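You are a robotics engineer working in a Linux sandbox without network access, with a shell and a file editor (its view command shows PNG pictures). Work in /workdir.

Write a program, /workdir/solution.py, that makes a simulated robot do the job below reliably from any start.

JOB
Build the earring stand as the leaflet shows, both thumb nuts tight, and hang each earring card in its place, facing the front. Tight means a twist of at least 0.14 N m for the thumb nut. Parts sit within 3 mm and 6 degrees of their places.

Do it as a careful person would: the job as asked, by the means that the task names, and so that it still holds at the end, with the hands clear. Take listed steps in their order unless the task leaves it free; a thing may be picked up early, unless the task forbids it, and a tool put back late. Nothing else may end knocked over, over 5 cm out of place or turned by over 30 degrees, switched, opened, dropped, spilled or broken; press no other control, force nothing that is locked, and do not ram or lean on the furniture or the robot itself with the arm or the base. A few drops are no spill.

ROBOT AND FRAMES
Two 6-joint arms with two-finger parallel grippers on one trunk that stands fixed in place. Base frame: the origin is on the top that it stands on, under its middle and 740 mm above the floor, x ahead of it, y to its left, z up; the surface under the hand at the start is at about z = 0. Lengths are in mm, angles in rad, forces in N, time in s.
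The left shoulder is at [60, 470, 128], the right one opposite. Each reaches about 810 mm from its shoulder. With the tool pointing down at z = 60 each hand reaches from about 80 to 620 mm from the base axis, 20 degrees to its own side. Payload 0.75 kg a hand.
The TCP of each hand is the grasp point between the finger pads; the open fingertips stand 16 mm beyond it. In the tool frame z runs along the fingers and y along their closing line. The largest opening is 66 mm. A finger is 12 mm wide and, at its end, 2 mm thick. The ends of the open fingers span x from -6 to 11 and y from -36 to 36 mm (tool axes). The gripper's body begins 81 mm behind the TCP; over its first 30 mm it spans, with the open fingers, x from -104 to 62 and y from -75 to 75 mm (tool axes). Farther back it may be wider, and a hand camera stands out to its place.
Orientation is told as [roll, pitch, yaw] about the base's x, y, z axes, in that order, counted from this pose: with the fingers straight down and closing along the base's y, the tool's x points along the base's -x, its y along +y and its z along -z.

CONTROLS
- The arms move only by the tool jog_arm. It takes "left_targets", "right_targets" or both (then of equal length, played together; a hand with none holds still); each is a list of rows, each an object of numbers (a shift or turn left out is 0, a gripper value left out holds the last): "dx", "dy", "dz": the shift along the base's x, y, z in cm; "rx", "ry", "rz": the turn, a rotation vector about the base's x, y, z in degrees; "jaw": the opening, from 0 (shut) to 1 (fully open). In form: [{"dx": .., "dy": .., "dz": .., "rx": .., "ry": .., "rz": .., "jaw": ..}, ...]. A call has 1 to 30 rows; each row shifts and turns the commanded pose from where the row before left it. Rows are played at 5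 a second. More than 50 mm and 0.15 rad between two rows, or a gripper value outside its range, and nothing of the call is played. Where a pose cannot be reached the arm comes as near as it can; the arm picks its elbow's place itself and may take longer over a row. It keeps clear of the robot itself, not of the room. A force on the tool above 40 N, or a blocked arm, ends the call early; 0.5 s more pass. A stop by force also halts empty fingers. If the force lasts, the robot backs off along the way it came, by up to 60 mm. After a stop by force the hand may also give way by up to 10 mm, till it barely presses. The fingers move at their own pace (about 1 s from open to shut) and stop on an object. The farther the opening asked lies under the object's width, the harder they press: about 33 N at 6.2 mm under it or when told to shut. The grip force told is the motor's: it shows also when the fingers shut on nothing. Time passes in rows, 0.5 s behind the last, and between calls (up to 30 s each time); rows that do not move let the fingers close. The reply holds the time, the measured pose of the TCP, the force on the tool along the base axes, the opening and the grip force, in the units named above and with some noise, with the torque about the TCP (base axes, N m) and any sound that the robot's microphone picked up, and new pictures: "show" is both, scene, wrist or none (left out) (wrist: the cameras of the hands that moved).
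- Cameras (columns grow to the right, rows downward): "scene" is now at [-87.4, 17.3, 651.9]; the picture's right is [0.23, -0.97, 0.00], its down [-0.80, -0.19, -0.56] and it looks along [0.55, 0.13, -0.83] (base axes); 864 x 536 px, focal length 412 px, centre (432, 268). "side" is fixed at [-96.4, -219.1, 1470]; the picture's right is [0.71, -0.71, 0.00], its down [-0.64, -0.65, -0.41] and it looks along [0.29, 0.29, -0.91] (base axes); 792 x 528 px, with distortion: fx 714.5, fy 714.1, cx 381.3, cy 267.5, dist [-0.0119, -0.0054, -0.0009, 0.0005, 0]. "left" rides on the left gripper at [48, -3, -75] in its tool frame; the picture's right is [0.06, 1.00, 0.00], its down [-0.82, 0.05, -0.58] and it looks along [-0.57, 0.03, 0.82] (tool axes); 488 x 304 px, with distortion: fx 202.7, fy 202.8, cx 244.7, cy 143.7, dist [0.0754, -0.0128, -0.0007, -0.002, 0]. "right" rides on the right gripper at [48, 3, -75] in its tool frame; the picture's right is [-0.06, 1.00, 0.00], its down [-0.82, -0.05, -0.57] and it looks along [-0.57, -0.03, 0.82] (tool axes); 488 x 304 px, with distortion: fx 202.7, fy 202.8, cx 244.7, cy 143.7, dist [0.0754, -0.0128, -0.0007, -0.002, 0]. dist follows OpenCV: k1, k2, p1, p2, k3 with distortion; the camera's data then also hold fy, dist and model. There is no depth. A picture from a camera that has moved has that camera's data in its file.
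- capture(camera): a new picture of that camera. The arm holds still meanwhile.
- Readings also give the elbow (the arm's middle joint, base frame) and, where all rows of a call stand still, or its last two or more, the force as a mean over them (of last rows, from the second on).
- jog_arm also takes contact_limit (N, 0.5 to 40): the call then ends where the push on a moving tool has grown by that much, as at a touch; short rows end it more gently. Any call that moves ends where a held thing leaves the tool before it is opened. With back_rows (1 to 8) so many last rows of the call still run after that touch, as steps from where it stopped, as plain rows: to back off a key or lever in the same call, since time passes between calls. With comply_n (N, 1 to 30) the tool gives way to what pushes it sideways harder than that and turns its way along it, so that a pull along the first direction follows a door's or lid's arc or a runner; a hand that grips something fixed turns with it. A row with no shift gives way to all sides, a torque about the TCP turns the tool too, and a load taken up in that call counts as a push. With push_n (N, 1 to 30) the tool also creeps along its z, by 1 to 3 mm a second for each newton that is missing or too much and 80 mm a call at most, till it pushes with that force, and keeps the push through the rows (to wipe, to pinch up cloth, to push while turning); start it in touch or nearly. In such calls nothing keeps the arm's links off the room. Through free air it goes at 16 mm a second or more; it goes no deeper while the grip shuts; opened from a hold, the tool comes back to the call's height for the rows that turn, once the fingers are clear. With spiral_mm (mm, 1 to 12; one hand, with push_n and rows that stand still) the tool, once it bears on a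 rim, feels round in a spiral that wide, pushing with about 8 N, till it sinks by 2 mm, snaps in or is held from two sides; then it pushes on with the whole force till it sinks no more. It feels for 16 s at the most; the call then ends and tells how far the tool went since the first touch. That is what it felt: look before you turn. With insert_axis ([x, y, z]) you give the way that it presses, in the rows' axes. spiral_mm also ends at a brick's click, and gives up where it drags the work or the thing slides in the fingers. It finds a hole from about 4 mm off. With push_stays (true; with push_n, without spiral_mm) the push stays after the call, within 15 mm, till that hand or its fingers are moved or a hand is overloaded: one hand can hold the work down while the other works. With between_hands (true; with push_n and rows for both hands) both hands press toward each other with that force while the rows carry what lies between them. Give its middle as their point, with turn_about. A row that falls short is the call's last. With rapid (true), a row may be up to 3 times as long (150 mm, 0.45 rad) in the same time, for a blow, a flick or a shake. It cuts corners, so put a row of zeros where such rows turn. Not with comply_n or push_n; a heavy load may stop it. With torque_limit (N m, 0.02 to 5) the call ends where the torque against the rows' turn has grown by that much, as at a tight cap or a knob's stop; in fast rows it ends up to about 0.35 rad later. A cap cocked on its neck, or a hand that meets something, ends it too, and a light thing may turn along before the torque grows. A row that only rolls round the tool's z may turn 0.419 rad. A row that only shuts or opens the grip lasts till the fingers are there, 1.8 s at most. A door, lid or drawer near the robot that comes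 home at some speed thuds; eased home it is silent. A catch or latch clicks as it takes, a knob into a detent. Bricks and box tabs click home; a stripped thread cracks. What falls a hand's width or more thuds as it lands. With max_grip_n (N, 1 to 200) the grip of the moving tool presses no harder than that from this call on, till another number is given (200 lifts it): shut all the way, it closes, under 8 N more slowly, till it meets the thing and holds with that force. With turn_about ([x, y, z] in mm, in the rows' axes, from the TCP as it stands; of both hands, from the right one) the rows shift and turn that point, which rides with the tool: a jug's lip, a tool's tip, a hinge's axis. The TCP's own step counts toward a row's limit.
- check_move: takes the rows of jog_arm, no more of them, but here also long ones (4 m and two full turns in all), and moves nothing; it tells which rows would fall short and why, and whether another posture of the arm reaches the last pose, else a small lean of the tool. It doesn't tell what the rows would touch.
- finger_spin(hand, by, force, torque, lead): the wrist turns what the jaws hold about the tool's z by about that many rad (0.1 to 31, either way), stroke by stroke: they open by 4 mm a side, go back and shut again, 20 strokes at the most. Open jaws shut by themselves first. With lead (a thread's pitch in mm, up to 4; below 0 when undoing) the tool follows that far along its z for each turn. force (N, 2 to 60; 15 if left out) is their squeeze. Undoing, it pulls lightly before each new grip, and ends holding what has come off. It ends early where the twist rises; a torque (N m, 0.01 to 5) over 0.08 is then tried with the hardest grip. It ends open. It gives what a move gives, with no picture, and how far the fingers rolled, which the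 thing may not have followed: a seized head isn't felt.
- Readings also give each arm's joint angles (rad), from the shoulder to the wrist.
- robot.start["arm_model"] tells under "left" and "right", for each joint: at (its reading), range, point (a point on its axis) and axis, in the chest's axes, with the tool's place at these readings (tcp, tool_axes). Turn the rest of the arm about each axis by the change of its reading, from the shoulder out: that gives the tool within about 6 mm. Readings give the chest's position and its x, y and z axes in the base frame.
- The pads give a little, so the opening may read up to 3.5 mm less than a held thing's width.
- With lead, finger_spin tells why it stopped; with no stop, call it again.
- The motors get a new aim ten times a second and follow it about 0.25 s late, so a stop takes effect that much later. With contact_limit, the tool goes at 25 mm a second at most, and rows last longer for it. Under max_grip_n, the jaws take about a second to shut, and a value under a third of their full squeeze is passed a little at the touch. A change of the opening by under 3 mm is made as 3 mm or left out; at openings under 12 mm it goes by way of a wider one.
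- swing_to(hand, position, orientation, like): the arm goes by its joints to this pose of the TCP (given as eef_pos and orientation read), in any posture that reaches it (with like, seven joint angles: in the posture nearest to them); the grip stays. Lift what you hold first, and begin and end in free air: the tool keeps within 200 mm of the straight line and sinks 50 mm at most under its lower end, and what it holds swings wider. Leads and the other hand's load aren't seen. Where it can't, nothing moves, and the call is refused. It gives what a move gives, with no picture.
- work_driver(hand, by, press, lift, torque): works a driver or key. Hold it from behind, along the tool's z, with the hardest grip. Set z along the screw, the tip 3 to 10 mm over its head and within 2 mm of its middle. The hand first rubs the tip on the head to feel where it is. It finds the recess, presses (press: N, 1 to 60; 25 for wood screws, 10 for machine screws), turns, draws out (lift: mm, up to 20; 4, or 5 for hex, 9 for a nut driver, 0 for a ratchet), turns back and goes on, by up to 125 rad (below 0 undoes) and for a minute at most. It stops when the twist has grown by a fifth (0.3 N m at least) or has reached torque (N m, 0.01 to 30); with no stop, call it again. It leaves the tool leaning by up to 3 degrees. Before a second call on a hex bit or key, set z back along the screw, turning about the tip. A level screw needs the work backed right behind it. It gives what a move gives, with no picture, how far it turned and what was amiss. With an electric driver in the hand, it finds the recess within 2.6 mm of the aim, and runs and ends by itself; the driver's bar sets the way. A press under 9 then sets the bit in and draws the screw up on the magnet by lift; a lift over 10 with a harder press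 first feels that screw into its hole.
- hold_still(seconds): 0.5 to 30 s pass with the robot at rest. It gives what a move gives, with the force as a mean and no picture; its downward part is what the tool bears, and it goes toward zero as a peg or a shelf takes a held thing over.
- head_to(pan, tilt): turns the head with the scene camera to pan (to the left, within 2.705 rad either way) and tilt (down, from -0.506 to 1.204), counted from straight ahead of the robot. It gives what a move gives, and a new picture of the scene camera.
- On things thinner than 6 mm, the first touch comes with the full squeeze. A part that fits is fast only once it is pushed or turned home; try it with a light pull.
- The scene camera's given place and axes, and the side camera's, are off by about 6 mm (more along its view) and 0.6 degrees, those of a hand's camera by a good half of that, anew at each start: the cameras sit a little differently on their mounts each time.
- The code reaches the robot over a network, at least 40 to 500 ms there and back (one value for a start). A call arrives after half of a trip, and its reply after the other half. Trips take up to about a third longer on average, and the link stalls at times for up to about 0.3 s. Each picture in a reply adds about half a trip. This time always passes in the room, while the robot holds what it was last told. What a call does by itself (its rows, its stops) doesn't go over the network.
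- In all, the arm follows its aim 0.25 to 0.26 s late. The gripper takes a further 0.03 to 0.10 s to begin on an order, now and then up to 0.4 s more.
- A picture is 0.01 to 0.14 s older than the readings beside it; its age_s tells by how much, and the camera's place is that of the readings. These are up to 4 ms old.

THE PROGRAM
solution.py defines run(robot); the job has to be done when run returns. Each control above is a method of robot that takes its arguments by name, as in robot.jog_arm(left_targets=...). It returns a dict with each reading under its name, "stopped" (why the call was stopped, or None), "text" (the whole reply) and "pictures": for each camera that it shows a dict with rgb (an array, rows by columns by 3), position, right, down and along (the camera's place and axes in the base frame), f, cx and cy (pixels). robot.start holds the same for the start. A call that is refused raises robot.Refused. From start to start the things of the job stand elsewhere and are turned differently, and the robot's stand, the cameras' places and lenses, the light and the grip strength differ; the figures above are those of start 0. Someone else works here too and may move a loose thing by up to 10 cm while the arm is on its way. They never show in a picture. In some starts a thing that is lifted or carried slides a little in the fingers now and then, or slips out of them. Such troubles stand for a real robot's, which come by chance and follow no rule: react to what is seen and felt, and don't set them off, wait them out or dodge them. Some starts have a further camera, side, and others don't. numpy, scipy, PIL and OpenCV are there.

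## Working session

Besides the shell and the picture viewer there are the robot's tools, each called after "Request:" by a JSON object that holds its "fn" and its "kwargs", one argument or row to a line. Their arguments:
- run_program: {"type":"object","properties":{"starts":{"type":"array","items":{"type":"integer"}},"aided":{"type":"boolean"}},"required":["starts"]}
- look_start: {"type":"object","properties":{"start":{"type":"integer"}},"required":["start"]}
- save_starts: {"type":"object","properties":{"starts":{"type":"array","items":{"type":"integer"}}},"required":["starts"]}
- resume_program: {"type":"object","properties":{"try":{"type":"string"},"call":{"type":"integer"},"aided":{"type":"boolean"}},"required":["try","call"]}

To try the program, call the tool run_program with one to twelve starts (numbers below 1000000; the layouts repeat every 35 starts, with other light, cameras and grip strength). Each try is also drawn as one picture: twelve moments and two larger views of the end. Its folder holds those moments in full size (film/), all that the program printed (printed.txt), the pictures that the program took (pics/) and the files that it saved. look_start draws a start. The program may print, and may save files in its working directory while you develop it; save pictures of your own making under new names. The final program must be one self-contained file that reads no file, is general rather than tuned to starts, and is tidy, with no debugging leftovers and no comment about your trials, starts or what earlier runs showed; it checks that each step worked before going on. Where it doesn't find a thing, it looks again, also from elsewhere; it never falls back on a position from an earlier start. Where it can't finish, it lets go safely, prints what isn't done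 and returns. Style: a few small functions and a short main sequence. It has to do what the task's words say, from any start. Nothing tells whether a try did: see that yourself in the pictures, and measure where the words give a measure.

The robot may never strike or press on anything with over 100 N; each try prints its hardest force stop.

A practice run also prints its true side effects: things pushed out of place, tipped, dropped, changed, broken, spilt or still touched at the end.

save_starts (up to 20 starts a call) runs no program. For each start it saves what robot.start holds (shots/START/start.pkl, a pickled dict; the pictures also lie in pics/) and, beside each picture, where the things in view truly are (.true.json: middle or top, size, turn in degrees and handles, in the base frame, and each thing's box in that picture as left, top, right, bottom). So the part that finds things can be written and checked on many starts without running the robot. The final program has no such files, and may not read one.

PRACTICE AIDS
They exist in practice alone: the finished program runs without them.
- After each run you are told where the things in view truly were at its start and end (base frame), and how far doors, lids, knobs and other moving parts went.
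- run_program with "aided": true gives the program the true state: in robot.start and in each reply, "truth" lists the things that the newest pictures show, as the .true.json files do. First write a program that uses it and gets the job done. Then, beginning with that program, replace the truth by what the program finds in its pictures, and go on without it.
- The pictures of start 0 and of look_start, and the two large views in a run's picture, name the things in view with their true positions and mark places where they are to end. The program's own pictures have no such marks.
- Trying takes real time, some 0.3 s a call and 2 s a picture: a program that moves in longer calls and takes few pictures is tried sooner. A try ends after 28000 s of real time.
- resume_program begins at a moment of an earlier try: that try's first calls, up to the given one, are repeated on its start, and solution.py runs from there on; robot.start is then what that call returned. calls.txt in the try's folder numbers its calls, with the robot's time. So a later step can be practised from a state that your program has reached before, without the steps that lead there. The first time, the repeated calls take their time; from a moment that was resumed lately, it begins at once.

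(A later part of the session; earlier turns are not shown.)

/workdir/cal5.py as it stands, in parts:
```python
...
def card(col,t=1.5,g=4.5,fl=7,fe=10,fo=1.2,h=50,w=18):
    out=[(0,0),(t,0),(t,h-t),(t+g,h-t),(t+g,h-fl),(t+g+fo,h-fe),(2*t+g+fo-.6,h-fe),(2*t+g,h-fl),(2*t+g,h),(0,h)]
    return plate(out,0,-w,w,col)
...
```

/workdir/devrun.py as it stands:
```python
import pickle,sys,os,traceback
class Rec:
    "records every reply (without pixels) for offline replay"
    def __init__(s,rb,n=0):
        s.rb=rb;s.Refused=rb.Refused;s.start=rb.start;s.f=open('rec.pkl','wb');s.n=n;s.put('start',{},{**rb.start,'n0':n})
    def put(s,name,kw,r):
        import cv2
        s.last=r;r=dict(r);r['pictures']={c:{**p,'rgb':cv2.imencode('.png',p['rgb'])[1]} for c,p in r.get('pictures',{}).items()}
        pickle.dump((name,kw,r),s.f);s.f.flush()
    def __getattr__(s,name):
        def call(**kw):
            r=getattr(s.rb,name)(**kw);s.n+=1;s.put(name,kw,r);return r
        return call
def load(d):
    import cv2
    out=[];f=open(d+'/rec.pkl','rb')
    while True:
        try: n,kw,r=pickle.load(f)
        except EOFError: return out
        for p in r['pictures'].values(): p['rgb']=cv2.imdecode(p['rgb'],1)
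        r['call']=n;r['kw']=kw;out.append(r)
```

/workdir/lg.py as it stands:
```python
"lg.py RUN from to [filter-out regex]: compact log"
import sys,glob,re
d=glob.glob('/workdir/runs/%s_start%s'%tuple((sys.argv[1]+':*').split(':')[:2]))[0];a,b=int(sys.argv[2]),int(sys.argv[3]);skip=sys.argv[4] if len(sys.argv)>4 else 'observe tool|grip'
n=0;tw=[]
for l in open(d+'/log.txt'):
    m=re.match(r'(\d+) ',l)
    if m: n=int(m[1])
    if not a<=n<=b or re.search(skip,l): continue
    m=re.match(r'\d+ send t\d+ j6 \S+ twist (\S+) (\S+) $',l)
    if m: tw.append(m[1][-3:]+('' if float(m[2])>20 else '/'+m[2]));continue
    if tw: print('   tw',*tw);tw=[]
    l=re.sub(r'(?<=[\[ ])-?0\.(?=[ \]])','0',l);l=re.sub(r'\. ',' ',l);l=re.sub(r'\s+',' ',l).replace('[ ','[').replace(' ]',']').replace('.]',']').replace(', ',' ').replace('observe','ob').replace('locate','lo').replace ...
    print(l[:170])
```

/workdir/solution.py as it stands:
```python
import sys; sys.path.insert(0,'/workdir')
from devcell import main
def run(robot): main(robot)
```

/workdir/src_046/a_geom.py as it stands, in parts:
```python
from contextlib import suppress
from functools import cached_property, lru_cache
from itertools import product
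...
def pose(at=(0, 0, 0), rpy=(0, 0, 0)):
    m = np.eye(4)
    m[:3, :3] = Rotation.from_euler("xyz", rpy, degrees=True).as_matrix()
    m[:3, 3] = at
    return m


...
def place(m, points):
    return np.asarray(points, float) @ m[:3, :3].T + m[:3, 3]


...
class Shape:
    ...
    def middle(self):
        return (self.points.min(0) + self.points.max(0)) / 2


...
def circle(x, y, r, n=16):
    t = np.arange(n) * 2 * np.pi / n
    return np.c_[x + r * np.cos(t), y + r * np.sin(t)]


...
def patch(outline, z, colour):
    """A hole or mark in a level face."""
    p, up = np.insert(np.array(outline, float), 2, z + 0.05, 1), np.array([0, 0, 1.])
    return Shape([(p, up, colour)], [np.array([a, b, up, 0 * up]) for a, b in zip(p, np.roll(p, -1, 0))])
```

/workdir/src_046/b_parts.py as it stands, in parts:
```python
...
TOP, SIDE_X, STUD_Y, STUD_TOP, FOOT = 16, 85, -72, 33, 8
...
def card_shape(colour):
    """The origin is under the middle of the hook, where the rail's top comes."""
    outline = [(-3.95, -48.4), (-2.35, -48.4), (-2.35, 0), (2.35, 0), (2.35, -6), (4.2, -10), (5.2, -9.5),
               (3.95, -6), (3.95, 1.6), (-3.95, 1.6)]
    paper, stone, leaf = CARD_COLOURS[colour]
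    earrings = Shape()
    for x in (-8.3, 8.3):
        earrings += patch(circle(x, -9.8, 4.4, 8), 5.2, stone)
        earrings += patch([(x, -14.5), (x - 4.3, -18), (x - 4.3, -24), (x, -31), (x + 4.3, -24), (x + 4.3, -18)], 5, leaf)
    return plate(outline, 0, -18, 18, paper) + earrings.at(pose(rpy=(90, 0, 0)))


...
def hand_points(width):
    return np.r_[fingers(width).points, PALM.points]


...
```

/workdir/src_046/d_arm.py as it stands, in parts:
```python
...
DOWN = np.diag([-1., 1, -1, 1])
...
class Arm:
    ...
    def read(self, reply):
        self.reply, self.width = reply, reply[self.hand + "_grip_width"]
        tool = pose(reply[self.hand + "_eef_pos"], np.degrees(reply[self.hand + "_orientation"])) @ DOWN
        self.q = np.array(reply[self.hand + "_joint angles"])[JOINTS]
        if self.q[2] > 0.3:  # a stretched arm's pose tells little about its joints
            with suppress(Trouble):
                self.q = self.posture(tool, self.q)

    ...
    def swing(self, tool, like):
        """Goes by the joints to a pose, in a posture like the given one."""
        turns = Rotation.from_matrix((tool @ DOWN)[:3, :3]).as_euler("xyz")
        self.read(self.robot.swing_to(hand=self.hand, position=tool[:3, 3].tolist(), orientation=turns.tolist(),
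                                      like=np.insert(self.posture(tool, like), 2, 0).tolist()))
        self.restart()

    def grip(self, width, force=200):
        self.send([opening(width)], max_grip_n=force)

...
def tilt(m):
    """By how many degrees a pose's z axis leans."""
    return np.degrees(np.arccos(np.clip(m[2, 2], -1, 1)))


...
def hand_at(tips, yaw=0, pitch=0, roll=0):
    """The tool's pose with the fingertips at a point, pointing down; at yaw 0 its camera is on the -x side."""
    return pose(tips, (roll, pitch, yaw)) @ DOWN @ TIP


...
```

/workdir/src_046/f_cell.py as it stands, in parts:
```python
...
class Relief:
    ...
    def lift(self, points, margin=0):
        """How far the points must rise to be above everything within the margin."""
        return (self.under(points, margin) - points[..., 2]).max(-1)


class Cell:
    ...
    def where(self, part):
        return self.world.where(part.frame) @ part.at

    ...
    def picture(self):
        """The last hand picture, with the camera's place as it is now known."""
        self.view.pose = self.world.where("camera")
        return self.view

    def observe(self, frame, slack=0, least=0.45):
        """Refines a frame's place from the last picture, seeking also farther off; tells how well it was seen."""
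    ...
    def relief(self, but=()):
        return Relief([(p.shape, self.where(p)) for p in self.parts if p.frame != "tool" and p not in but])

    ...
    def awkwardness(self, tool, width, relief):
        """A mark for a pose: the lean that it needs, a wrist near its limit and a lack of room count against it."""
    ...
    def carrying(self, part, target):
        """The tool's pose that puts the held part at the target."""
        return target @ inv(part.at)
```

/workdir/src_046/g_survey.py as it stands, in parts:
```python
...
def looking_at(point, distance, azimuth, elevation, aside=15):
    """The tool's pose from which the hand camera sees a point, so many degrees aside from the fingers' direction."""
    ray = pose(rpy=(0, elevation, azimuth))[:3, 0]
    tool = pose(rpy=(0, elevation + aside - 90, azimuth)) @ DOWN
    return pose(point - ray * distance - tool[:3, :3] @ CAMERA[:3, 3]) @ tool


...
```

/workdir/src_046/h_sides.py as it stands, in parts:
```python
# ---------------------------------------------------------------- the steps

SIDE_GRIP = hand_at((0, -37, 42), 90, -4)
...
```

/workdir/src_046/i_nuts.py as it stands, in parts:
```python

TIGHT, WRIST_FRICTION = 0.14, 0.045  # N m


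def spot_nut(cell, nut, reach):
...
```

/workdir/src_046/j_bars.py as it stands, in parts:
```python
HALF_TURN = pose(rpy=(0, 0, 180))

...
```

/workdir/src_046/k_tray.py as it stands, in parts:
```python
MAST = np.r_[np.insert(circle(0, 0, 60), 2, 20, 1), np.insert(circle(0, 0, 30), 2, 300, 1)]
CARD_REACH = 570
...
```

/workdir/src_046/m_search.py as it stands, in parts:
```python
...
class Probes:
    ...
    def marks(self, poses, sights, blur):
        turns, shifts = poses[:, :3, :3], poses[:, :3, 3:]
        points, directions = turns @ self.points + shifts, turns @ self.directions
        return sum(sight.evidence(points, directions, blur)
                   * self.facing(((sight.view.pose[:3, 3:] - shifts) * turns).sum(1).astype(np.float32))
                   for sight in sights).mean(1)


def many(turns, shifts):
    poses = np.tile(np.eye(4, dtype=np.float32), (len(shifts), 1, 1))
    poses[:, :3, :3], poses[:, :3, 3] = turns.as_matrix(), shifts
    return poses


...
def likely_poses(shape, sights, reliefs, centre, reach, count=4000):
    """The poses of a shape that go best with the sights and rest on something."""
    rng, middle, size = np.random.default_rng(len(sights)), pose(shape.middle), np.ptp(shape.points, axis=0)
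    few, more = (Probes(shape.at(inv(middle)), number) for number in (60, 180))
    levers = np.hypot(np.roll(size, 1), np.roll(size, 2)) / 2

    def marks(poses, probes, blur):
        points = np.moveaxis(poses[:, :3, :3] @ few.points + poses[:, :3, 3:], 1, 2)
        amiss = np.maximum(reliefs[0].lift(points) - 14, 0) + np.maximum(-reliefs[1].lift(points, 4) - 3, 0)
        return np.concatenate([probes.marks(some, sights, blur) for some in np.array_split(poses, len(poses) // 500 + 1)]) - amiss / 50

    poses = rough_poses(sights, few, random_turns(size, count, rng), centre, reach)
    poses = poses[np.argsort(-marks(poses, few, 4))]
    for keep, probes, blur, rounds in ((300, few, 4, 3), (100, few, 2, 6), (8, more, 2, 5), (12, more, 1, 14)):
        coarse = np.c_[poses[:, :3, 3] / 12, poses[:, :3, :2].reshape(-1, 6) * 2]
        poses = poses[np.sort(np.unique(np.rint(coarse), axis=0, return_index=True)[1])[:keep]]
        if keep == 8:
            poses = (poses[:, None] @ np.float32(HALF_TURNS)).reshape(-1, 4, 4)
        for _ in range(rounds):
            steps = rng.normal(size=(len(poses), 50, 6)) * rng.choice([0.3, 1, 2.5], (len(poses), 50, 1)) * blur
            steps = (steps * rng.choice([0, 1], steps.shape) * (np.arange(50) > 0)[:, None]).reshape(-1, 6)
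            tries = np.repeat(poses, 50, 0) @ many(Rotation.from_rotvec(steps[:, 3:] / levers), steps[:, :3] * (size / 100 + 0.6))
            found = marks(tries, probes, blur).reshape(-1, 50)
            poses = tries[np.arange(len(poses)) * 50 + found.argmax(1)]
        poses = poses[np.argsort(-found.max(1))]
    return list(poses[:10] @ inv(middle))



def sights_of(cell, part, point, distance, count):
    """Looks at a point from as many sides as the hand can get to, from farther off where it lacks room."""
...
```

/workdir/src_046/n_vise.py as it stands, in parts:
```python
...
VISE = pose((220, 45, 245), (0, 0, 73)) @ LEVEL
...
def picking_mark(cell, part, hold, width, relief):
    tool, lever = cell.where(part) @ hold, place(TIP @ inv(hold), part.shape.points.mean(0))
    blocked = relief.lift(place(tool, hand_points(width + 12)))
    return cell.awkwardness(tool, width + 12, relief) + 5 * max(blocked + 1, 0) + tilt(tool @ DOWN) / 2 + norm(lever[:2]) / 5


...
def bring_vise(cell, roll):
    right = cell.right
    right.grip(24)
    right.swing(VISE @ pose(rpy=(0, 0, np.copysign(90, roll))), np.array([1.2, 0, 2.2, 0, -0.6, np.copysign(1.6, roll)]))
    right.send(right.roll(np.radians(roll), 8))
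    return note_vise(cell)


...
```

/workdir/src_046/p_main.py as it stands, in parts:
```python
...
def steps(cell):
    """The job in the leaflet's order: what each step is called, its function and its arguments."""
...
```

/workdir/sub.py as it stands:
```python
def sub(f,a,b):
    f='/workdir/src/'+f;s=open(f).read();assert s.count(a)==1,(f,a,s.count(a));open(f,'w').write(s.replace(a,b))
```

```bash
cd /workdir && cat ov.py | head -40; ls runs/046_start66/pics | head -30; python3 lg.py 046:66 62 84 'observe|grip'; python3 lg.py 046:66 207 250 'observe|grip'
```

```text
"ov.py RUN [calls...] : hand pictures with the program's belief drawn over them"
from dev import *
from devrun import load
d=glob.glob('runs/%s_start%s'%tuple((sys.argv[1]+':*').split(':')[:2]))[0];args=[a for a in sys.argv[2:] if '=' not in a];opt=dict(a.split('=') for a in sys.argv[2:] if '=' in a)
S={};f=open(d+'/states.pkl','rb')
while True:
    try: s=pickle.load(f);S[s[0]]=s
    except EOFError: break
L=load(d);n0=L[0].get('n0',0)
SH={'base':BASE,'rack':RACK,'tray':TRAY,'side':SIDE,'rail':RAIL,'sign':SIGN,'nut':NUT,**CARDS}
ims=[];s=int(opt.get('s',2));crop=eval(opt.get('crop','None'))
for n in ([int(a) for a in args] or sorted(S)):
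    r=L[n-n0]
    if n in S and 'left' in r['pictures']:
        _,cam,tool_,w,parts=S[n];v=View(r['pictures']['left']);v.pose=cam;B=[(SH[k],inv(cam)@m) for k,fr,m in parts if k in SH]
        d_=v.draw(B+[(fingers(w),inv(cam)@tool_)])
        im=cv2.resize(np.clip(v.rgb*float(opt.get('g',1.2)),0,255).astype(np.uint8),None,fx=s,fy=s,interpolation=cv2.INTER_CUBIC)
        for (sh,m),(k,fr,_) in zip(B,[p for p in parts if p[0] in SH]):
            if opt.get('raw'): break
            for u in v.pixels(place(m,v.edge_points(sh,m,d_,step=3 if s<4 else 1.5)[0])):
                x,y=np.rint((u+.5)*s-.5).astype(int)
                if 0<=x<im.shape[1]-1 and 0<=y<im.shape[0]-1: im[y:y+1+(s>2),x:x+1+(s>2)]=(255,0,255) if fr=='tool' else (0,255,255)
        im=im[::-1,::-1]
    elif not r['pictures']: continue
    else:
        k=list(r['pictures'])[0];im=r['pictures'][k]['rgb'];im=cv2.resize(im if k=='scene' else im[::-1,::-1],None,fx=s,fy=s,interpolation=cv2.INTER_CUBIC)
    if crop: im=im[crop[1]*s:crop[3]*s,crop[0]*s:crop[2]*s]
    im=im.copy();cv2.putText(im,str(n),(3,20),0,.7,(255,0,0),2);ims.append(im)
save(tile(ims,int(opt.get('c',2))))
000_left.json
000_left.png
000_right.json
000_right.png
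000_scene.json
000_scene.png
000_side.json
000_side.png
004_scene.json
004_scene.png
005_scene.json
005_scene.png
006_scene.json
006_scene.png
007_scene.json
007_scene.png
010_left.json
010_left.png
012_left.json
012_left.png
015_left.json
015_left.png
018_left.json
018_left.png
024_left.json
024_left.png
036_left.json
036_left.png
042_left.json
042_left.png
63 t152 r13 [168 109 210] err [1.1 -0.5 1.8] [-0.2 -0.1 0.2] F [0.5 -1.1 0.8] w 66.0 
65 t156 r10 [121 58 208] err [0.1 0.2 0.5] [-0.1 0 0.2] F [0.4 1.9 -1.2] w 66.0 
67 t162 r13 [178 -36 223] err [0.2 0.3 1.7] [-0.3 -0.3 0] F [-1.6 3.9 -1.7] w 66.0 
68 FAR [-0.09 0.81 0.79 0.81 0.7 0.59 0.53 0.48 0.67 0.75 0.57] 
70 t182 r40 [220 58 77] err [1.8 0.2 0] [-0.2 -0.1 0.2] F [0.2 -0.6 1.8] w 66.0 
72 t187 r12 [212 90 76] err [0.4 0 -1.5] [-0.1 0.1 0] F [1.2 -3.0 -0.2] w 66.0 
74 t192 r15 [181 94 77] err [0.3 0.3 -1.1] [0 0 0] F [1.0 -3.7 1.0] w 66.0 
76 t198 r14 [168 65 76] err [1.4 0.8 -1.8] [-0.2 0.1 0.2] F [-0.2 2.3 0.1] w 66.0 
78 t202 r9 [181 44 77] err [0.7 0.1 -0.2] [0 0.3 0.2] F [-0.1 1.0 0.9] w 66.0 
79 NEAR nut 5 [0.89 1.11 1.11 0.81 1.14 1.11 1.11 1.13 1.17 1.13 1.13 1.1 1.14 1.12] [195 66 5] tilt 1 TRUE None 
80 t218 r19 [195 70 53] err [0.7 2.1 -4.8] [0.2 0.1 0.1] F [0.2 -1.4 0.9] w 40.0 
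81 lo nut table True 0.36/16 [-1.1 0.7 0 0 0 0] 
82 t221 r6 [195 70 35] err [1.3 0.9 0] [0 0 0.2] F [0.7 -0.3 0.7] w 40.0 
83 lo nut table True 0.38/18 [0.4 -0.1 -0.1 0 0 0] 
84 t223 r3 [195 70 19] err [0.6 0.5 -0.7] [-0.1 -0.1 0.3] F [1.0 0.2 0.5] w 40.0 
   tw .18
209 t499 r3 [314 128 59] err [-0.1 -0.1 -2.6] [0.2 0.3 0] F [0.1 0.3 -1.8] w 31.8 
209 STEP 3 fit_nut 
210 t506 r26 [204 66 59] err [-0.4 2 -0.2] [-0.3 0.1 -0.1] F [0.1 2.5 -0.1] w 39.8 
211 lo nut table False 0.00/0 [0 0 0 0 0 0] 
211 lo nut table False 0.17/16 [0 0 0 0 0 0] 
211 Trouble: a nut is not where it was 
212 t509 r4 [203 66 83] err [-1.4 0.9 -1.2] [0.3 -0.3 -0.1] F [0.1 0.4 -2.5] w 39.8 
215 t514 r12 [295 303 300] err [-1.8 -0.9 -0.7] [0.4 0.2 -0.2] F [0.9 -1.4 0.2] w 39.8 
216 t518 r15 [195 642 271] err [0.4 -0.3 -0.2] [0.1 -0.1 0.1] F [-1.1 -1.2 -1.6] w 39.8 
218 t526 r18 [365 217 168] err [-0.1 0.7 2.5] [0.1 0 0.1] F [-0.6 1.7 -1.3] w 65.8 
220 t530 r10 [370 196 168] err [0 1.2 2] [0 0 0] F [-1.3 1.7 -1.2] w 34.8 
222 t537 r20 [383 236 167] err [0 -0.3 1.1] [-0.1 -0.1 0.3] F [2.8 -2.4 -0.1] w 65.8 
225 t546 r19 [253 20 223] err [0 0.1 1.7] [0 -0.1 0.1] F [-0.6 2.5 -0.6] w 65.8 
227 t550 r7 [305 63 211] err [0.5 1.5 5.1] [-0.3 -0.7 -0.2] F [0.7 -2.2 0.8] w 65.8 
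229 t555 r10 [256 151 207] err [-1.1 -0.1 0.3] [-0.1 -0.2 -0.2] F [1.1 -1.9 0.3] w 65.8 
231 t560 r14 [157 154 210] err [0.1 0.4 1.5] [-0.2 -0.3 0.1] F [0.5 -2.1 0.6] w 65.8 
233 t566 r13 [103 68 207] err [-0.1 0.9 -0.3] [-0.1 0.1 0] F [-0.3 2.9 -1.4] w 65.8 
235 t570 r10 [149 -21 206] err [-0.8 1.2 0.6] [-0.4 0.2 0] F [-0.9 3.9 -2.5] w 65.8 
236 FAR [0.06 1.01 1.02 0.96 0.92 0.89 0.88 0.89 0.85 0.84 0.87] 
238 t590 r40 [150 50 75] err [-0.4 -0.6 1.9] [-0.1 0.1 0.2] F [0.5 0.3 0.8] w 65.8 
240 t595 r12 [144 82 76] err [-0.3 -0.6 2] [-0.2 0 0] F [0.7 -2.4 -0.2] w 65.8 
242 t601 r15 [112 86 76] err [-0.6 0 1.7] [0 0 -0.2] F [0.9 -3.5 -0.4] w 65.8 
244 t605 r11 [98 66 76] err [-1.3 -0.1 2] [0 0 0] F [0.6 2.0 -0.6] w 65.8 
246 t610 r11 [116 50 78] err [-0.8 0.1 1.1] [0.2 -0.1 -0.1] F [-0.8 2.7 0.7] w 65.8 
247 NEAR nut 5 [1.12 0.75 0.77 1.12 1.05 1.1 1.06 1.02 1.08 1.12 1.1 1.1 1.07 0.81] [128 59 5] tilt 1 TRUE None 
248 t625 r23 [126 60 58] err [-0.9 -0.3 0.1] [-0.1 -0.1 0.3] F [0.0 -1.4 1.0] w 39.8 
249 lo nut table True 0.41/21 [0.6 -0.7 0 0 0 0] 
250 t628 r2 [127 59 36] err [-0.8 -1 1] [-0.1 -0.2 0.1] F [-0.1 -0.5 1.6] w 39.8 
```

```bash
cd /workdir && export OMP_NUM_THREADS=1 OPENBLAS_NUM_THREADS=1 && python3 - <<'E'
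import cv2,numpy as np,glob
ims=[]
for s in (60,66,68):
    d=f'runs/046_start{s}/pics/'
    f=sorted(glob.glob(d+'*_scene.png'))
    print(s,[x[-13:] for x in f])
    a=cv2.imread(f[4]);b=cv2.imread(f[5])
    ims.append(np.hstack([a[230:536,380:800],b[230:536,380:800]]))
cv2.imwrite('v/a.png',cv2.resize(np.vstack(ims),None,fx=1.4,fy=1.4,interpolation=cv2.INTER_CUBIC))
E
```

```text
60 ['000_scene.png', '004_scene.png', '005_scene.png', '006_scene.png', '007_scene.png', '069_scene.png', '720_scene.png']
66 ['000_scene.png', '004_scene.png', '005_scene.png', '006_scene.png', '007_scene.png', '062_scene.png', '254_scene.png', '919_scene.png']
68 ['000_scene.png', '004_scene.png', '005_scene.png', '006_scene.png', '007_scene.png', '062_scene.png', '812_scene.png']
```

View /workdir/v/a.png

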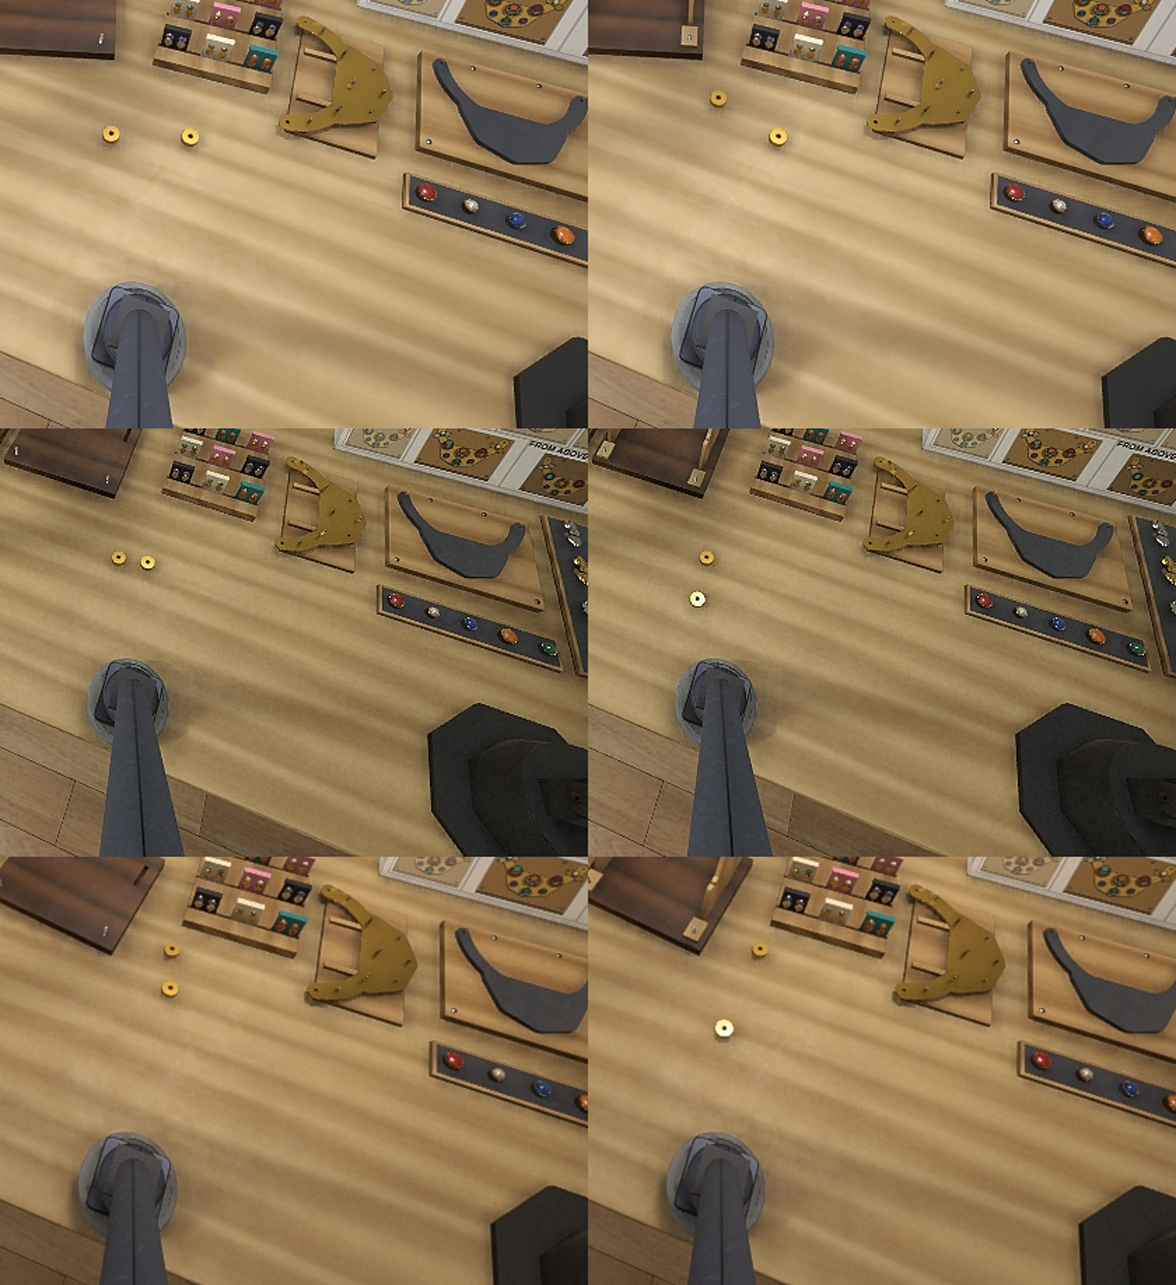

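```bash
cd /workdir && awk 'length>120{print FILENAME":"FNR":"length": "$0}' src/*.py | cut -c1-220
```

```text
src/b_parts.py:62:122:         earrings += patch([(x, -14.5), (x - 4.3, -18), (x - 4.3, -24), (x, -31), (x + 4.3, -24), (x + 4.3, -18)], 5, leaf)
src/d_arm.py:72:121:         times = np.maximum(norm(np.diff(places, axis=0), axis=1) / speed, abs(np.diff(waypoints, axis=0)).max(1) / 0.125)
src/f_cell.py:98:122:             results.append((world.observe(self.picture(), frame, shape, others, least + toll) - toll, world.x, world.cov))
src/i_nuts.py:48:122:         return cell.carrying(nut, cell.world.where("stand") @ pose((x, STUD_Y, height), (0, 0, turn)) @ pose((dx, dy, 0)))
src/j_bars.py:13:121:     """The easiest way to take a bar by its middle and to seat it: its pose, the grip and its place, either way round."""
src/k_tray.py:7:122:     points = np.concatenate([MAST, *[place(cell.where(p), p.shape.points[::9]) for p in cell.parts if p.frame != "tray"]])
src/k_tray.py:45:122:     """Draws the tray into reach, with a fingertip behind the foot of a card in its near row; notes where it has stood."""
src/k_tray.py:52:122:         grips = [(hand_at((0, -54, 23), yaw, pitch), abs(pitch) / 4) for yaw in (0, 180) for pitch in (0, -8, 8, -16, 16)]
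src/l_cards.py:1:122: CARD_ROWS = [("pink", "black", "pink"), ("teal", "cream", "teal"), ("black", "cream", "black")]  # from the lowest rail up
src/l_cards.py:41:124:         return cell.carrying(card, cell.world.where("stand") @ card.seat @ pose((0, back - lean / 5, height), (lean, 0, 0)))
src/l_cards.py:65:130:     hand = min(ways, key=lambda way: cell.awkwardness(cell.world.where("stand") @ card.seat @ pose((0, -10, 0)) @ way, 0, relief))
src/m_search.py:125:135:         return np.concatenate([probes.marks(some, sights, blur) for some in np.array_split(poses, len(poses) // 500 + 1)]) - amiss / 50
src/m_search.py:137:130:             tries = np.repeat(poses, 50, 0) @ many(Rotation.from_rotvec(steps[:, 3:] / levers), steps[:, :3] * (size / 100 + 0.6))
src/m_search.py:179:138:     near, middle = sights_of(cell, part, cell.middle(part), 150 + norm(np.ptp(part.shape.points, axis=0)) / 3, 5), pose(part.shape.middle)
src/m_search.py:191:124:     return [cell.relief([other for other in cell.parts if other.name not in ("base", "rack", "tray")]), cell.relief([part])]
src/n_vise.py:29:126:             in_the_way = (z < -70) & (abs(x) < 110) | (z < 0) & (abs(x) < 5 - 0.3 * z) & (abs(abs(y) - width / 2 - 16.5) < 15)
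src/n_vise.py:37:125:     return cell.awkwardness(tool, width + 12, relief) + 5 * max(blocked + 1, 0) + tilt(tool @ DOWN) / 2 + norm(lever[:2]) / 5
src/n_vise.py:75:121:     right.swing(VISE @ pose(rpy=(0, 0, np.copysign(90, roll))), np.array([1.2, 0, 2.2, 0, -0.6, np.copysign(1.6, roll)]))
src/n_vise.py:99:126:         views = [looking_at(cell.world.where("vise")[:3, 3], 180, azimuth, up, 20) for azimuth in azimuths for up in (35, 45)]
```

```bash
cd /workdir && cat sub.py; python3 lg.py 046:63 600 640 'observe|grip'; grep -c . runs/046_start65/log.txt; grep STEP runs/046_start65/log.txt | tr '\n' ';'
```

```text
def sub(f,a,b):
    f='/workdir/src/'+f;s=open(f).read();assert s.count(a)==1,(f,a,s.count(a));open(f,'w').write(s.replace(a,b))
600 lo black tool True 0.60/34 [1.1 -0.1 0.3 -0.7 1.1 0.1] 
601 t1399 r2 [303 204 106] err [-0.4 0 -2] [0.1 0.1 0.1] F [1.4 -0.8 1.0] w 7.0 
602 t1401 r1 [304 204 109] err [-0.1 0.3 0.5] [0.2 0 0] F [0.2 -1.0 -1.2] w 7.0 
603 t1403 r7 [300 203 94] err [-0.2 -0.4 0.1] [-0.2 -0.1 0.2] F [0.4 -0.3 1.3] w 7.0 
605 t1407 r5 [299 203 117] err [-0.9 -0.4 -0.1] [-0.1 0.2 0] F [0.4 -0.4 -0.9] w 12.9 
606 lo black stand True 0.62/44 [-0.2 0.7 0 1.6 0 0.1] 
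606 STEP 22 fit_card 
607 t1415 r25 [253 -103 84] err [0.1 -0.3 3.3] [-0.3 -0.2 0.3] F [-1.5 4.9 -0.4] w 26.0 
608 lo pink tray True 0.60/61 [-1.6 0.1 0 -0.5 0 0] 
609 t1417 r2 [252 -101 68] err [0.1 0.3 -2.8] [0.4 0.2 -0.2] F [1.0 -2.1 0.5] w 26.0 
610 t1418 r1 [252 -101 67] err [0.3 0.4 -3.8] [0.2 0 -0.2] F [1.9 -4.7 -0.7] w 26.0 
611 t1420 r1 [252 -101 71] err [0.4 0.1 0] [0.1 -0.2 -0.2] F [-0.1 -1.8 -1.0] w 26.0 
612 t1421 r2 [250 -101 63] err [-1.5 -0.5 2.3] [-0.2 0 0.1] F [-0.1 -0.4 0.9] w 26.0 
613 t1423 r1 [251 -101 63] err [-0.2 -0.2 1.9] [-0.1 0 0] F [-1.2 3.8 -0.6] w 26.0 
615 t1428 r11 [252 -101 77] err [-0.3 0.1 -1.2] [0.3 0.1 -0.1] F [-1.0 -0.3 -1.6] w 7.0 
616 t1430 r3 [252 -102 84] err [-0.4 -0.2 -0.7] [0.2 0.1 -0.5] F [0.3 -1.7 -0.2] w 7.0 
617 t1437 r26 [317 254 119] err [-0.7 0.3 -0.1] [0 -0.1 0.3] F [0.6 -0.2 1.0] w 7.0 
618 lo pink tool True 0.44/48 [-1.8 -0.2 -1.1 -0.7 0.8 0.1] 
619 t1439 r2 [304 255 111] err [-0.7 0.3 -0.6] [0 0.2 -0.1] F [1.7 -1.6 0.4] w 7.0 
620 t1442 r6 [301 255 100] err [-0.3 0.6 1.9] [-0.1 0 0] F [0.2 0.5 4.4] w 7.0 
622 t1446 r5 [301 250 120] err [0.2 0 -0.9] [-0.1 0.4 -0.3] F [0.1 0.3 -1.4] w 12.9 
623 lo pink stand True 0.66/56 [1.9 0.4 0.2 0.3 0 -0.3] 
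625 t1455 r30 [300 252 114] err [0.5 0.4 -1.4] [0 -0.2 0.1] F [0.7 0.5 0.8] w 16.0 
626 lo pink stand False 0.45/46 [0 0 0 0 0 0] 
626 Trouble: the pink card is not where it was 
627 t1458 r4 [301 251 140] err [0.6 -0.9 1.5] [0 0 -0.3] F [-0.4 0.0 -1.7] w 16.0 
630 t1464 r14 [304 306 300] err [-1.5 -0.2 0.8] [0.2 -0.1 -0.3] F [0.7 -1.3 0.7] w 16.0 
631 t1468 r15 [193 645 269] err [1.2 -0.6 -0.5] [0 0 0.1] F [-0.6 -1.6 -0.7] w 16.0 
633 t1478 r19 [255 204 176] err [0.9 -0.2 1] [0.1 -0.2 -0.2] F [-1.3 1.2 0.1] w 66.1 
635 t1483 r10 [259 183 225] err [-0.2 0.3 -0.7] [0.2 0 -0.3] F [-1.2 2.3 -1.4] w 35.0 
637 t1489 r20 [272 226 205] err [0.1 -0.2 0] [-0.4 -0.2 -0.1] F [2.0 -1.3 0.3] w 66.1 
639 t1493 r7 [300 253 114] err [0.6 1.1 -1.4] [0.2 -0.1 0] F [-1.1 -0.1 -0.1] w 15.4 
640 lo pink stand True 0.41/49 [-0.6 0 -0.2 -4.3 0 0.1] 
936
12 STEP 0 fit_side;26 STEP 1 fit_side;40 STEP 2 fit_nut;272 STEP 3 fit_nut;507 STEP 4 fit_bar;528 STEP 5 fit_bar;548 STEP 6 fit_bar;568 STEP 7 fit_bar;590 STEP 8 fetch_tray;598 STEP 9 fit_card;613 STEP 10 fit_card;628 STEP 11 fit_card;676 STEP 12 straighten_row;693 STEP 13 check_row;695 STEP 14 check_sign;711 STEP 15 fit_card;725 STEP 16 fit_card;739 STEP 17 fit_card;755 STEP 18 straighten_row;770 STEP 19 check_row;772 STEP 20 fit_card;803 STEP 21 fit_card;832 STEP 22 fit_card;852 STEP 23 straighten_row;867 STEP 24 check_row;869 STEP 25 return_tray;877 STEP 26 check_row;879 STEP 27 check_row;881 STEP 28 check_sign;885 STEP 29 let_go;
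```

```bash
cd /workdir && python3 - <<'E'
from sub import sub
sub('a_geom.py','from contextlib import suppress\n','''"""Builds the earring stand as the leaflet shows and hangs its cards.

The left hand does the work. Models of the parts are fitted to the edges in its camera's pictures, which also shows
the errors of the arm's readings. Each step is checked by sight or feel and done again if need be. A part that has
been moved or has fallen is sought, picked up and set upright with the help of the right hand.
The job's sequence is at the end of the file.
"""
from contextlib import suppress
''')
sub('b_parts.py','''        earrings += patch(circle(x, -9.8, 4.4, 8), 5.2, stone)
        earrings += patch([(x, -14.5), (x - 4.3, -18), (x - 4.3, -24), (x, -31), (x + 4.3, -24), (x + 4.3, -18)], 5, leaf)
''','''        drop = [(x, -14.5), (x - 4.3, -18), (x - 4.3, -24), (x, -31), (x + 4.3, -24), (x + 4.3, -18)]
        earrings += patch(circle(x, -9.8, 4.4, 8), 5.2, stone) + patch(drop, 5, leaf)
''')
sub('d_arm.py','''        times = np.maximum(norm(np.diff(places, axis=0), axis=1) / speed, abs(np.diff(waypoints, axis=0)).max(1) / 0.125)
        times = np.r_[0, np.cumsum(times + 1e-6)]
''','''        lengths, turns = norm(np.diff(places, axis=0), axis=1), abs(np.diff(waypoints, axis=0)).max(1)
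        times = np.r_[0, np.cumsum(np.maximum(lengths / speed, turns / 0.125) + 1e-6)]
''')
sub('f_cell.py','''            results.append((world.observe(self.picture(), frame, shape, others, least + toll) - toll, world.x, world.cov))
''','''            share = world.observe(self.picture(), frame, shape, others, least + toll)
            results.append((share - toll, world.x, world.cov))
''')
sub('i_nuts.py','''        return cell.carrying(nut, cell.world.where("stand") @ pose((x, STUD_Y, height), (0, 0, turn)) @ pose((dx, dy, 0)))
''','''        target = pose((x, STUD_Y, height), (0, 0, turn)) @ pose((dx, dy, 0))
        return cell.carrying(nut, cell.world.where("stand") @ target)
''')
sub('i_nuts.py','\n\nTIGHT, WRIST_FRICTION','# ---------------------------------------------------------------- the thumb nuts\n\nTIGHT, WRIST_FRICTION')
sub('h_sides.py','- the steps\n','- the sides\n')
sub('j_bars.py','HALF_TURN = pose','# ---------------------------------------------------------------- the bars: three rails and the sign\n\nHALF_TURN = pose')
sub('j_bars.py','"""The easiest way to take a bar by its middle and to seat it: its pose, the grip and its place, either way round."""','"""The easiest way to take a bar by its middle and seat it: its pose, the grip and its place, either way round."""')
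sub('k_tray.py','MAST = np.r_','# ---------------------------------------------------------------- the tray of cards\n\nMAST = np.r_')
sub('k_tray.py','''    points = np.concatenate([MAST, *[place(cell.where(p), p.shape.points[::9]) for p in cell.parts if p.frame != "tray"]])
''','''    others = [place(cell.where(part), part.shape.points[::9]) for part in cell.parts if part.frame != "tray"]
    points = np.concatenate([MAST, *others])
''')
sub('k_tray.py','"""Draws the tray into reach, with a fingertip behind the foot of a card in its near row; notes where it has stood."""','"""Draws the tray into reach, a fingertip behind the foot of a card in its near row; notes where it has stood."""')
sub('k_tray.py','''        grips = [(hand_at((0, -54, 23), yaw, pitch), abs(pitch) / 4) for yaw in (0, 180) for pitch in (0, -8, 8, -16, 16)]
''','''        grips = [(hand_at((0, -54, 23), yaw, pitch), abs(pitch) / 4)
                 for yaw in (0, 180) for pitch in (0, -8, 8, -16, 16)]
''')
sub('l_cards.py','''CARD_ROWS = [("pink", "black", "pink"), ("teal", "cream", "teal"), ("black", "cream", "black")]  # from the lowest rail up
''','''# ---------------------------------------------------------------- the cards

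CARD_ROWS = [("pink", "black", "pink"), ("teal", "cream", "teal"), ("black", "cream", "black")]  # lowest rail first
''')
sub('l_cards.py','''        return cell.carrying(card, cell.world.where("stand") @ card.seat @ pose((0, back - lean / 5, height), (lean, 0, 0)))
''','''        target = card.seat @ pose((0, back - lean / 5, height), (lean, 0, 0))
        return cell.carrying(card, cell.world.where("stand") @ target)
''')
sub('l_cards.py','''    hand = min(ways, key=lambda way: cell.awkwardness(cell.world.where("stand") @ card.seat @ pose((0, -10, 0)) @ way, 0, relief))
''','''    in_front = cell.world.where("stand") @ card.seat @ pose((0, -10, 0))
    hand = min(ways, key=lambda way: cell.awkwardness(in_front @ way, 0, relief))
''')
sub('m_search.py','''        return np.concatenate([probes.marks(some, sights, blur) for some in np.array_split(poses, len(poses) // 500 + 1)]) - amiss / 50
''','''        batches = np.array_split(poses, len(poses) // 500 + 1)
        return np.concatenate([probes.marks(batch, sights, blur) for batch in batches]) - amiss / 50
''')
sub('m_search.py','''            tries = np.repeat(poses, 50, 0) @ many(Rotation.from_rotvec(steps[:, 3:] / levers), steps[:, :3] * (size / 100 + 0.6))
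''','''            changes = many(Rotation.from_rotvec(steps[:, 3:] / levers), steps[:, :3] * (size / 100 + 0.6))
            tries = np.repeat(poses, 50, 0) @ changes
''')
sub('m_search.py','''    near, middle = sights_of(cell, part, cell.middle(part), 150 + norm(np.ptp(part.shape.points, axis=0)) / 3, 5), pose(part.shape.middle)
''','''    middle, size = pose(part.shape.middle), norm(np.ptp(part.shape.points, axis=0))
    near = sights_of(cell, part, cell.middle(part), 150 + size / 3, 5)
''')
sub('m_search.py','''    return [cell.relief([other for other in cell.parts if other.name not in ("base", "rack", "tray")]), cell.relief([part])]
''','''    """The reliefs that a part cannot lie under, and that it may rest on."""
    loose = [other for other in cell.parts if other.name not in ("base", "rack", "tray")]
    return [cell.relief(loose), cell.relief([part])]
''')
sub('m_search.py','inv(middle))\n\n\n\ndef sights_of','inv(middle))\n\n\ndef sights_of')
sub('n_vise.py','''            in_the_way = (z < -70) & (abs(x) < 110) | (z < 0) & (abs(x) < 5 - 0.3 * z) & (abs(abs(y) - width / 2 - 16.5) < 15)
            if tilt(cell.where(part) @ hold @ DOWN) < steepest and not in_the_way.any():
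''','''            at_palm = (z < -70) & (abs(x) < 110)
            at_finger = (z < 0) & (abs(x) < 5 - 0.3 * z) & (abs(abs(y) - width / 2 - 16.5) < 15)
            if tilt(cell.where(part) @ hold @ DOWN) < steepest and not (at_palm | at_finger).any():
''')
sub('n_vise.py','''    blocked = relief.lift(place(tool, hand_points(width + 12)))
    return cell.awkwardness(tool, width + 12, relief) + 5 * max(blocked + 1, 0) + tilt(tool @ DOWN) / 2 + norm(lever[:2]) / 5
''','''    blocked = max(relief.lift(place(tool, hand_points(width + 12))) + 1, 0)
    return cell.awkwardness(tool, width + 12, relief) + 5 * blocked + tilt(tool @ DOWN) / 2 + norm(lever[:2]) / 5
''')
sub('n_vise.py','''    right = cell.right
    right.grip(24)
    right.swing(VISE @ pose(rpy=(0, 0, np.copysign(90, roll))), np.array([1.2, 0, 2.2, 0, -0.6, np.copysign(1.6, roll)]))
''','''    right, sense = cell.right, np.copysign(1, roll)
    right.grip(24)
    right.swing(VISE @ pose(rpy=(0, 0, 90 * sense)), np.array([1.2, 0, 2.2, 0, -0.6, 1.6 * sense]))
''')
sub('n_vise.py','''        views = [looking_at(cell.world.where("vise")[:3, 3], 180, azimuth, up, 20) for azimuth in azimuths for up in (35, 45)]
''','''        point = cell.world.where("vise")[:3, 3]
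        views = [looking_at(point, 180, azimuth, up, 20) for azimuth in azimuths for up in (35, 45)]
''')
E
python3 build.py && python3 names.py; awk 'length>120' solution.py | wc -l; wc -l solution.py; python3 -c "
import ast;ast.parse(open('/workdir/solution.py').read())"; grep -n "^# ---" solution.py; grep -n "open(\|pickle\|truth\|import " solution.py; python3 -m pyflakes solution.py 2>&1 | head
```

```text
undefined set()
unused ['__add__']
2134 lines; long: 0
0
2134 solution.py
19:# ---------------------------------------------------------------- poses (4x4, mm)
62:# ---------------------------------------------------------------- shapes
133:# ---------------------------------------------------------------- the parts (mm)
235:# ---------------------------------------------------------------- pictures
491:# ---------------------------------------------------------------- the arm
685:# ---------------------------------------------------------------- where things are
763:# ---------------------------------------------------------------- the hand among the parts
1004:# ---------------------------------------------------------------- finding things
1109:# ---------------------------------------------------------------- the sides
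1154:# ---------------------------------------------------------------- the thumb nuts
1277:# ---------------------------------------------------------------- the bars: three rails and the sign
1387:# ---------------------------------------------------------------- the tray of cards
1466:# ---------------------------------------------------------------- the cards
1560:# ---------------------------------------------------------------- finding a part that has fallen
1774:# ---------------------------------------------------------------- standing a fallen part up again
1967:# ---------------------------------------------------------------- the job
8:from contextlib import suppress
9:from functools import cached_property, lru_cache
10:from itertools import product
12:import cv2
13:import numpy as np
14:from numpy.linalg import inv, norm
15:from scipy.spatial import KDTree
16:from scipy.spatial.transform import Rotation
python3.13: No module named pyflakes
```

```bash
cd /workdir && cp solution.py solution_047.py
```

```text
(no output)
```

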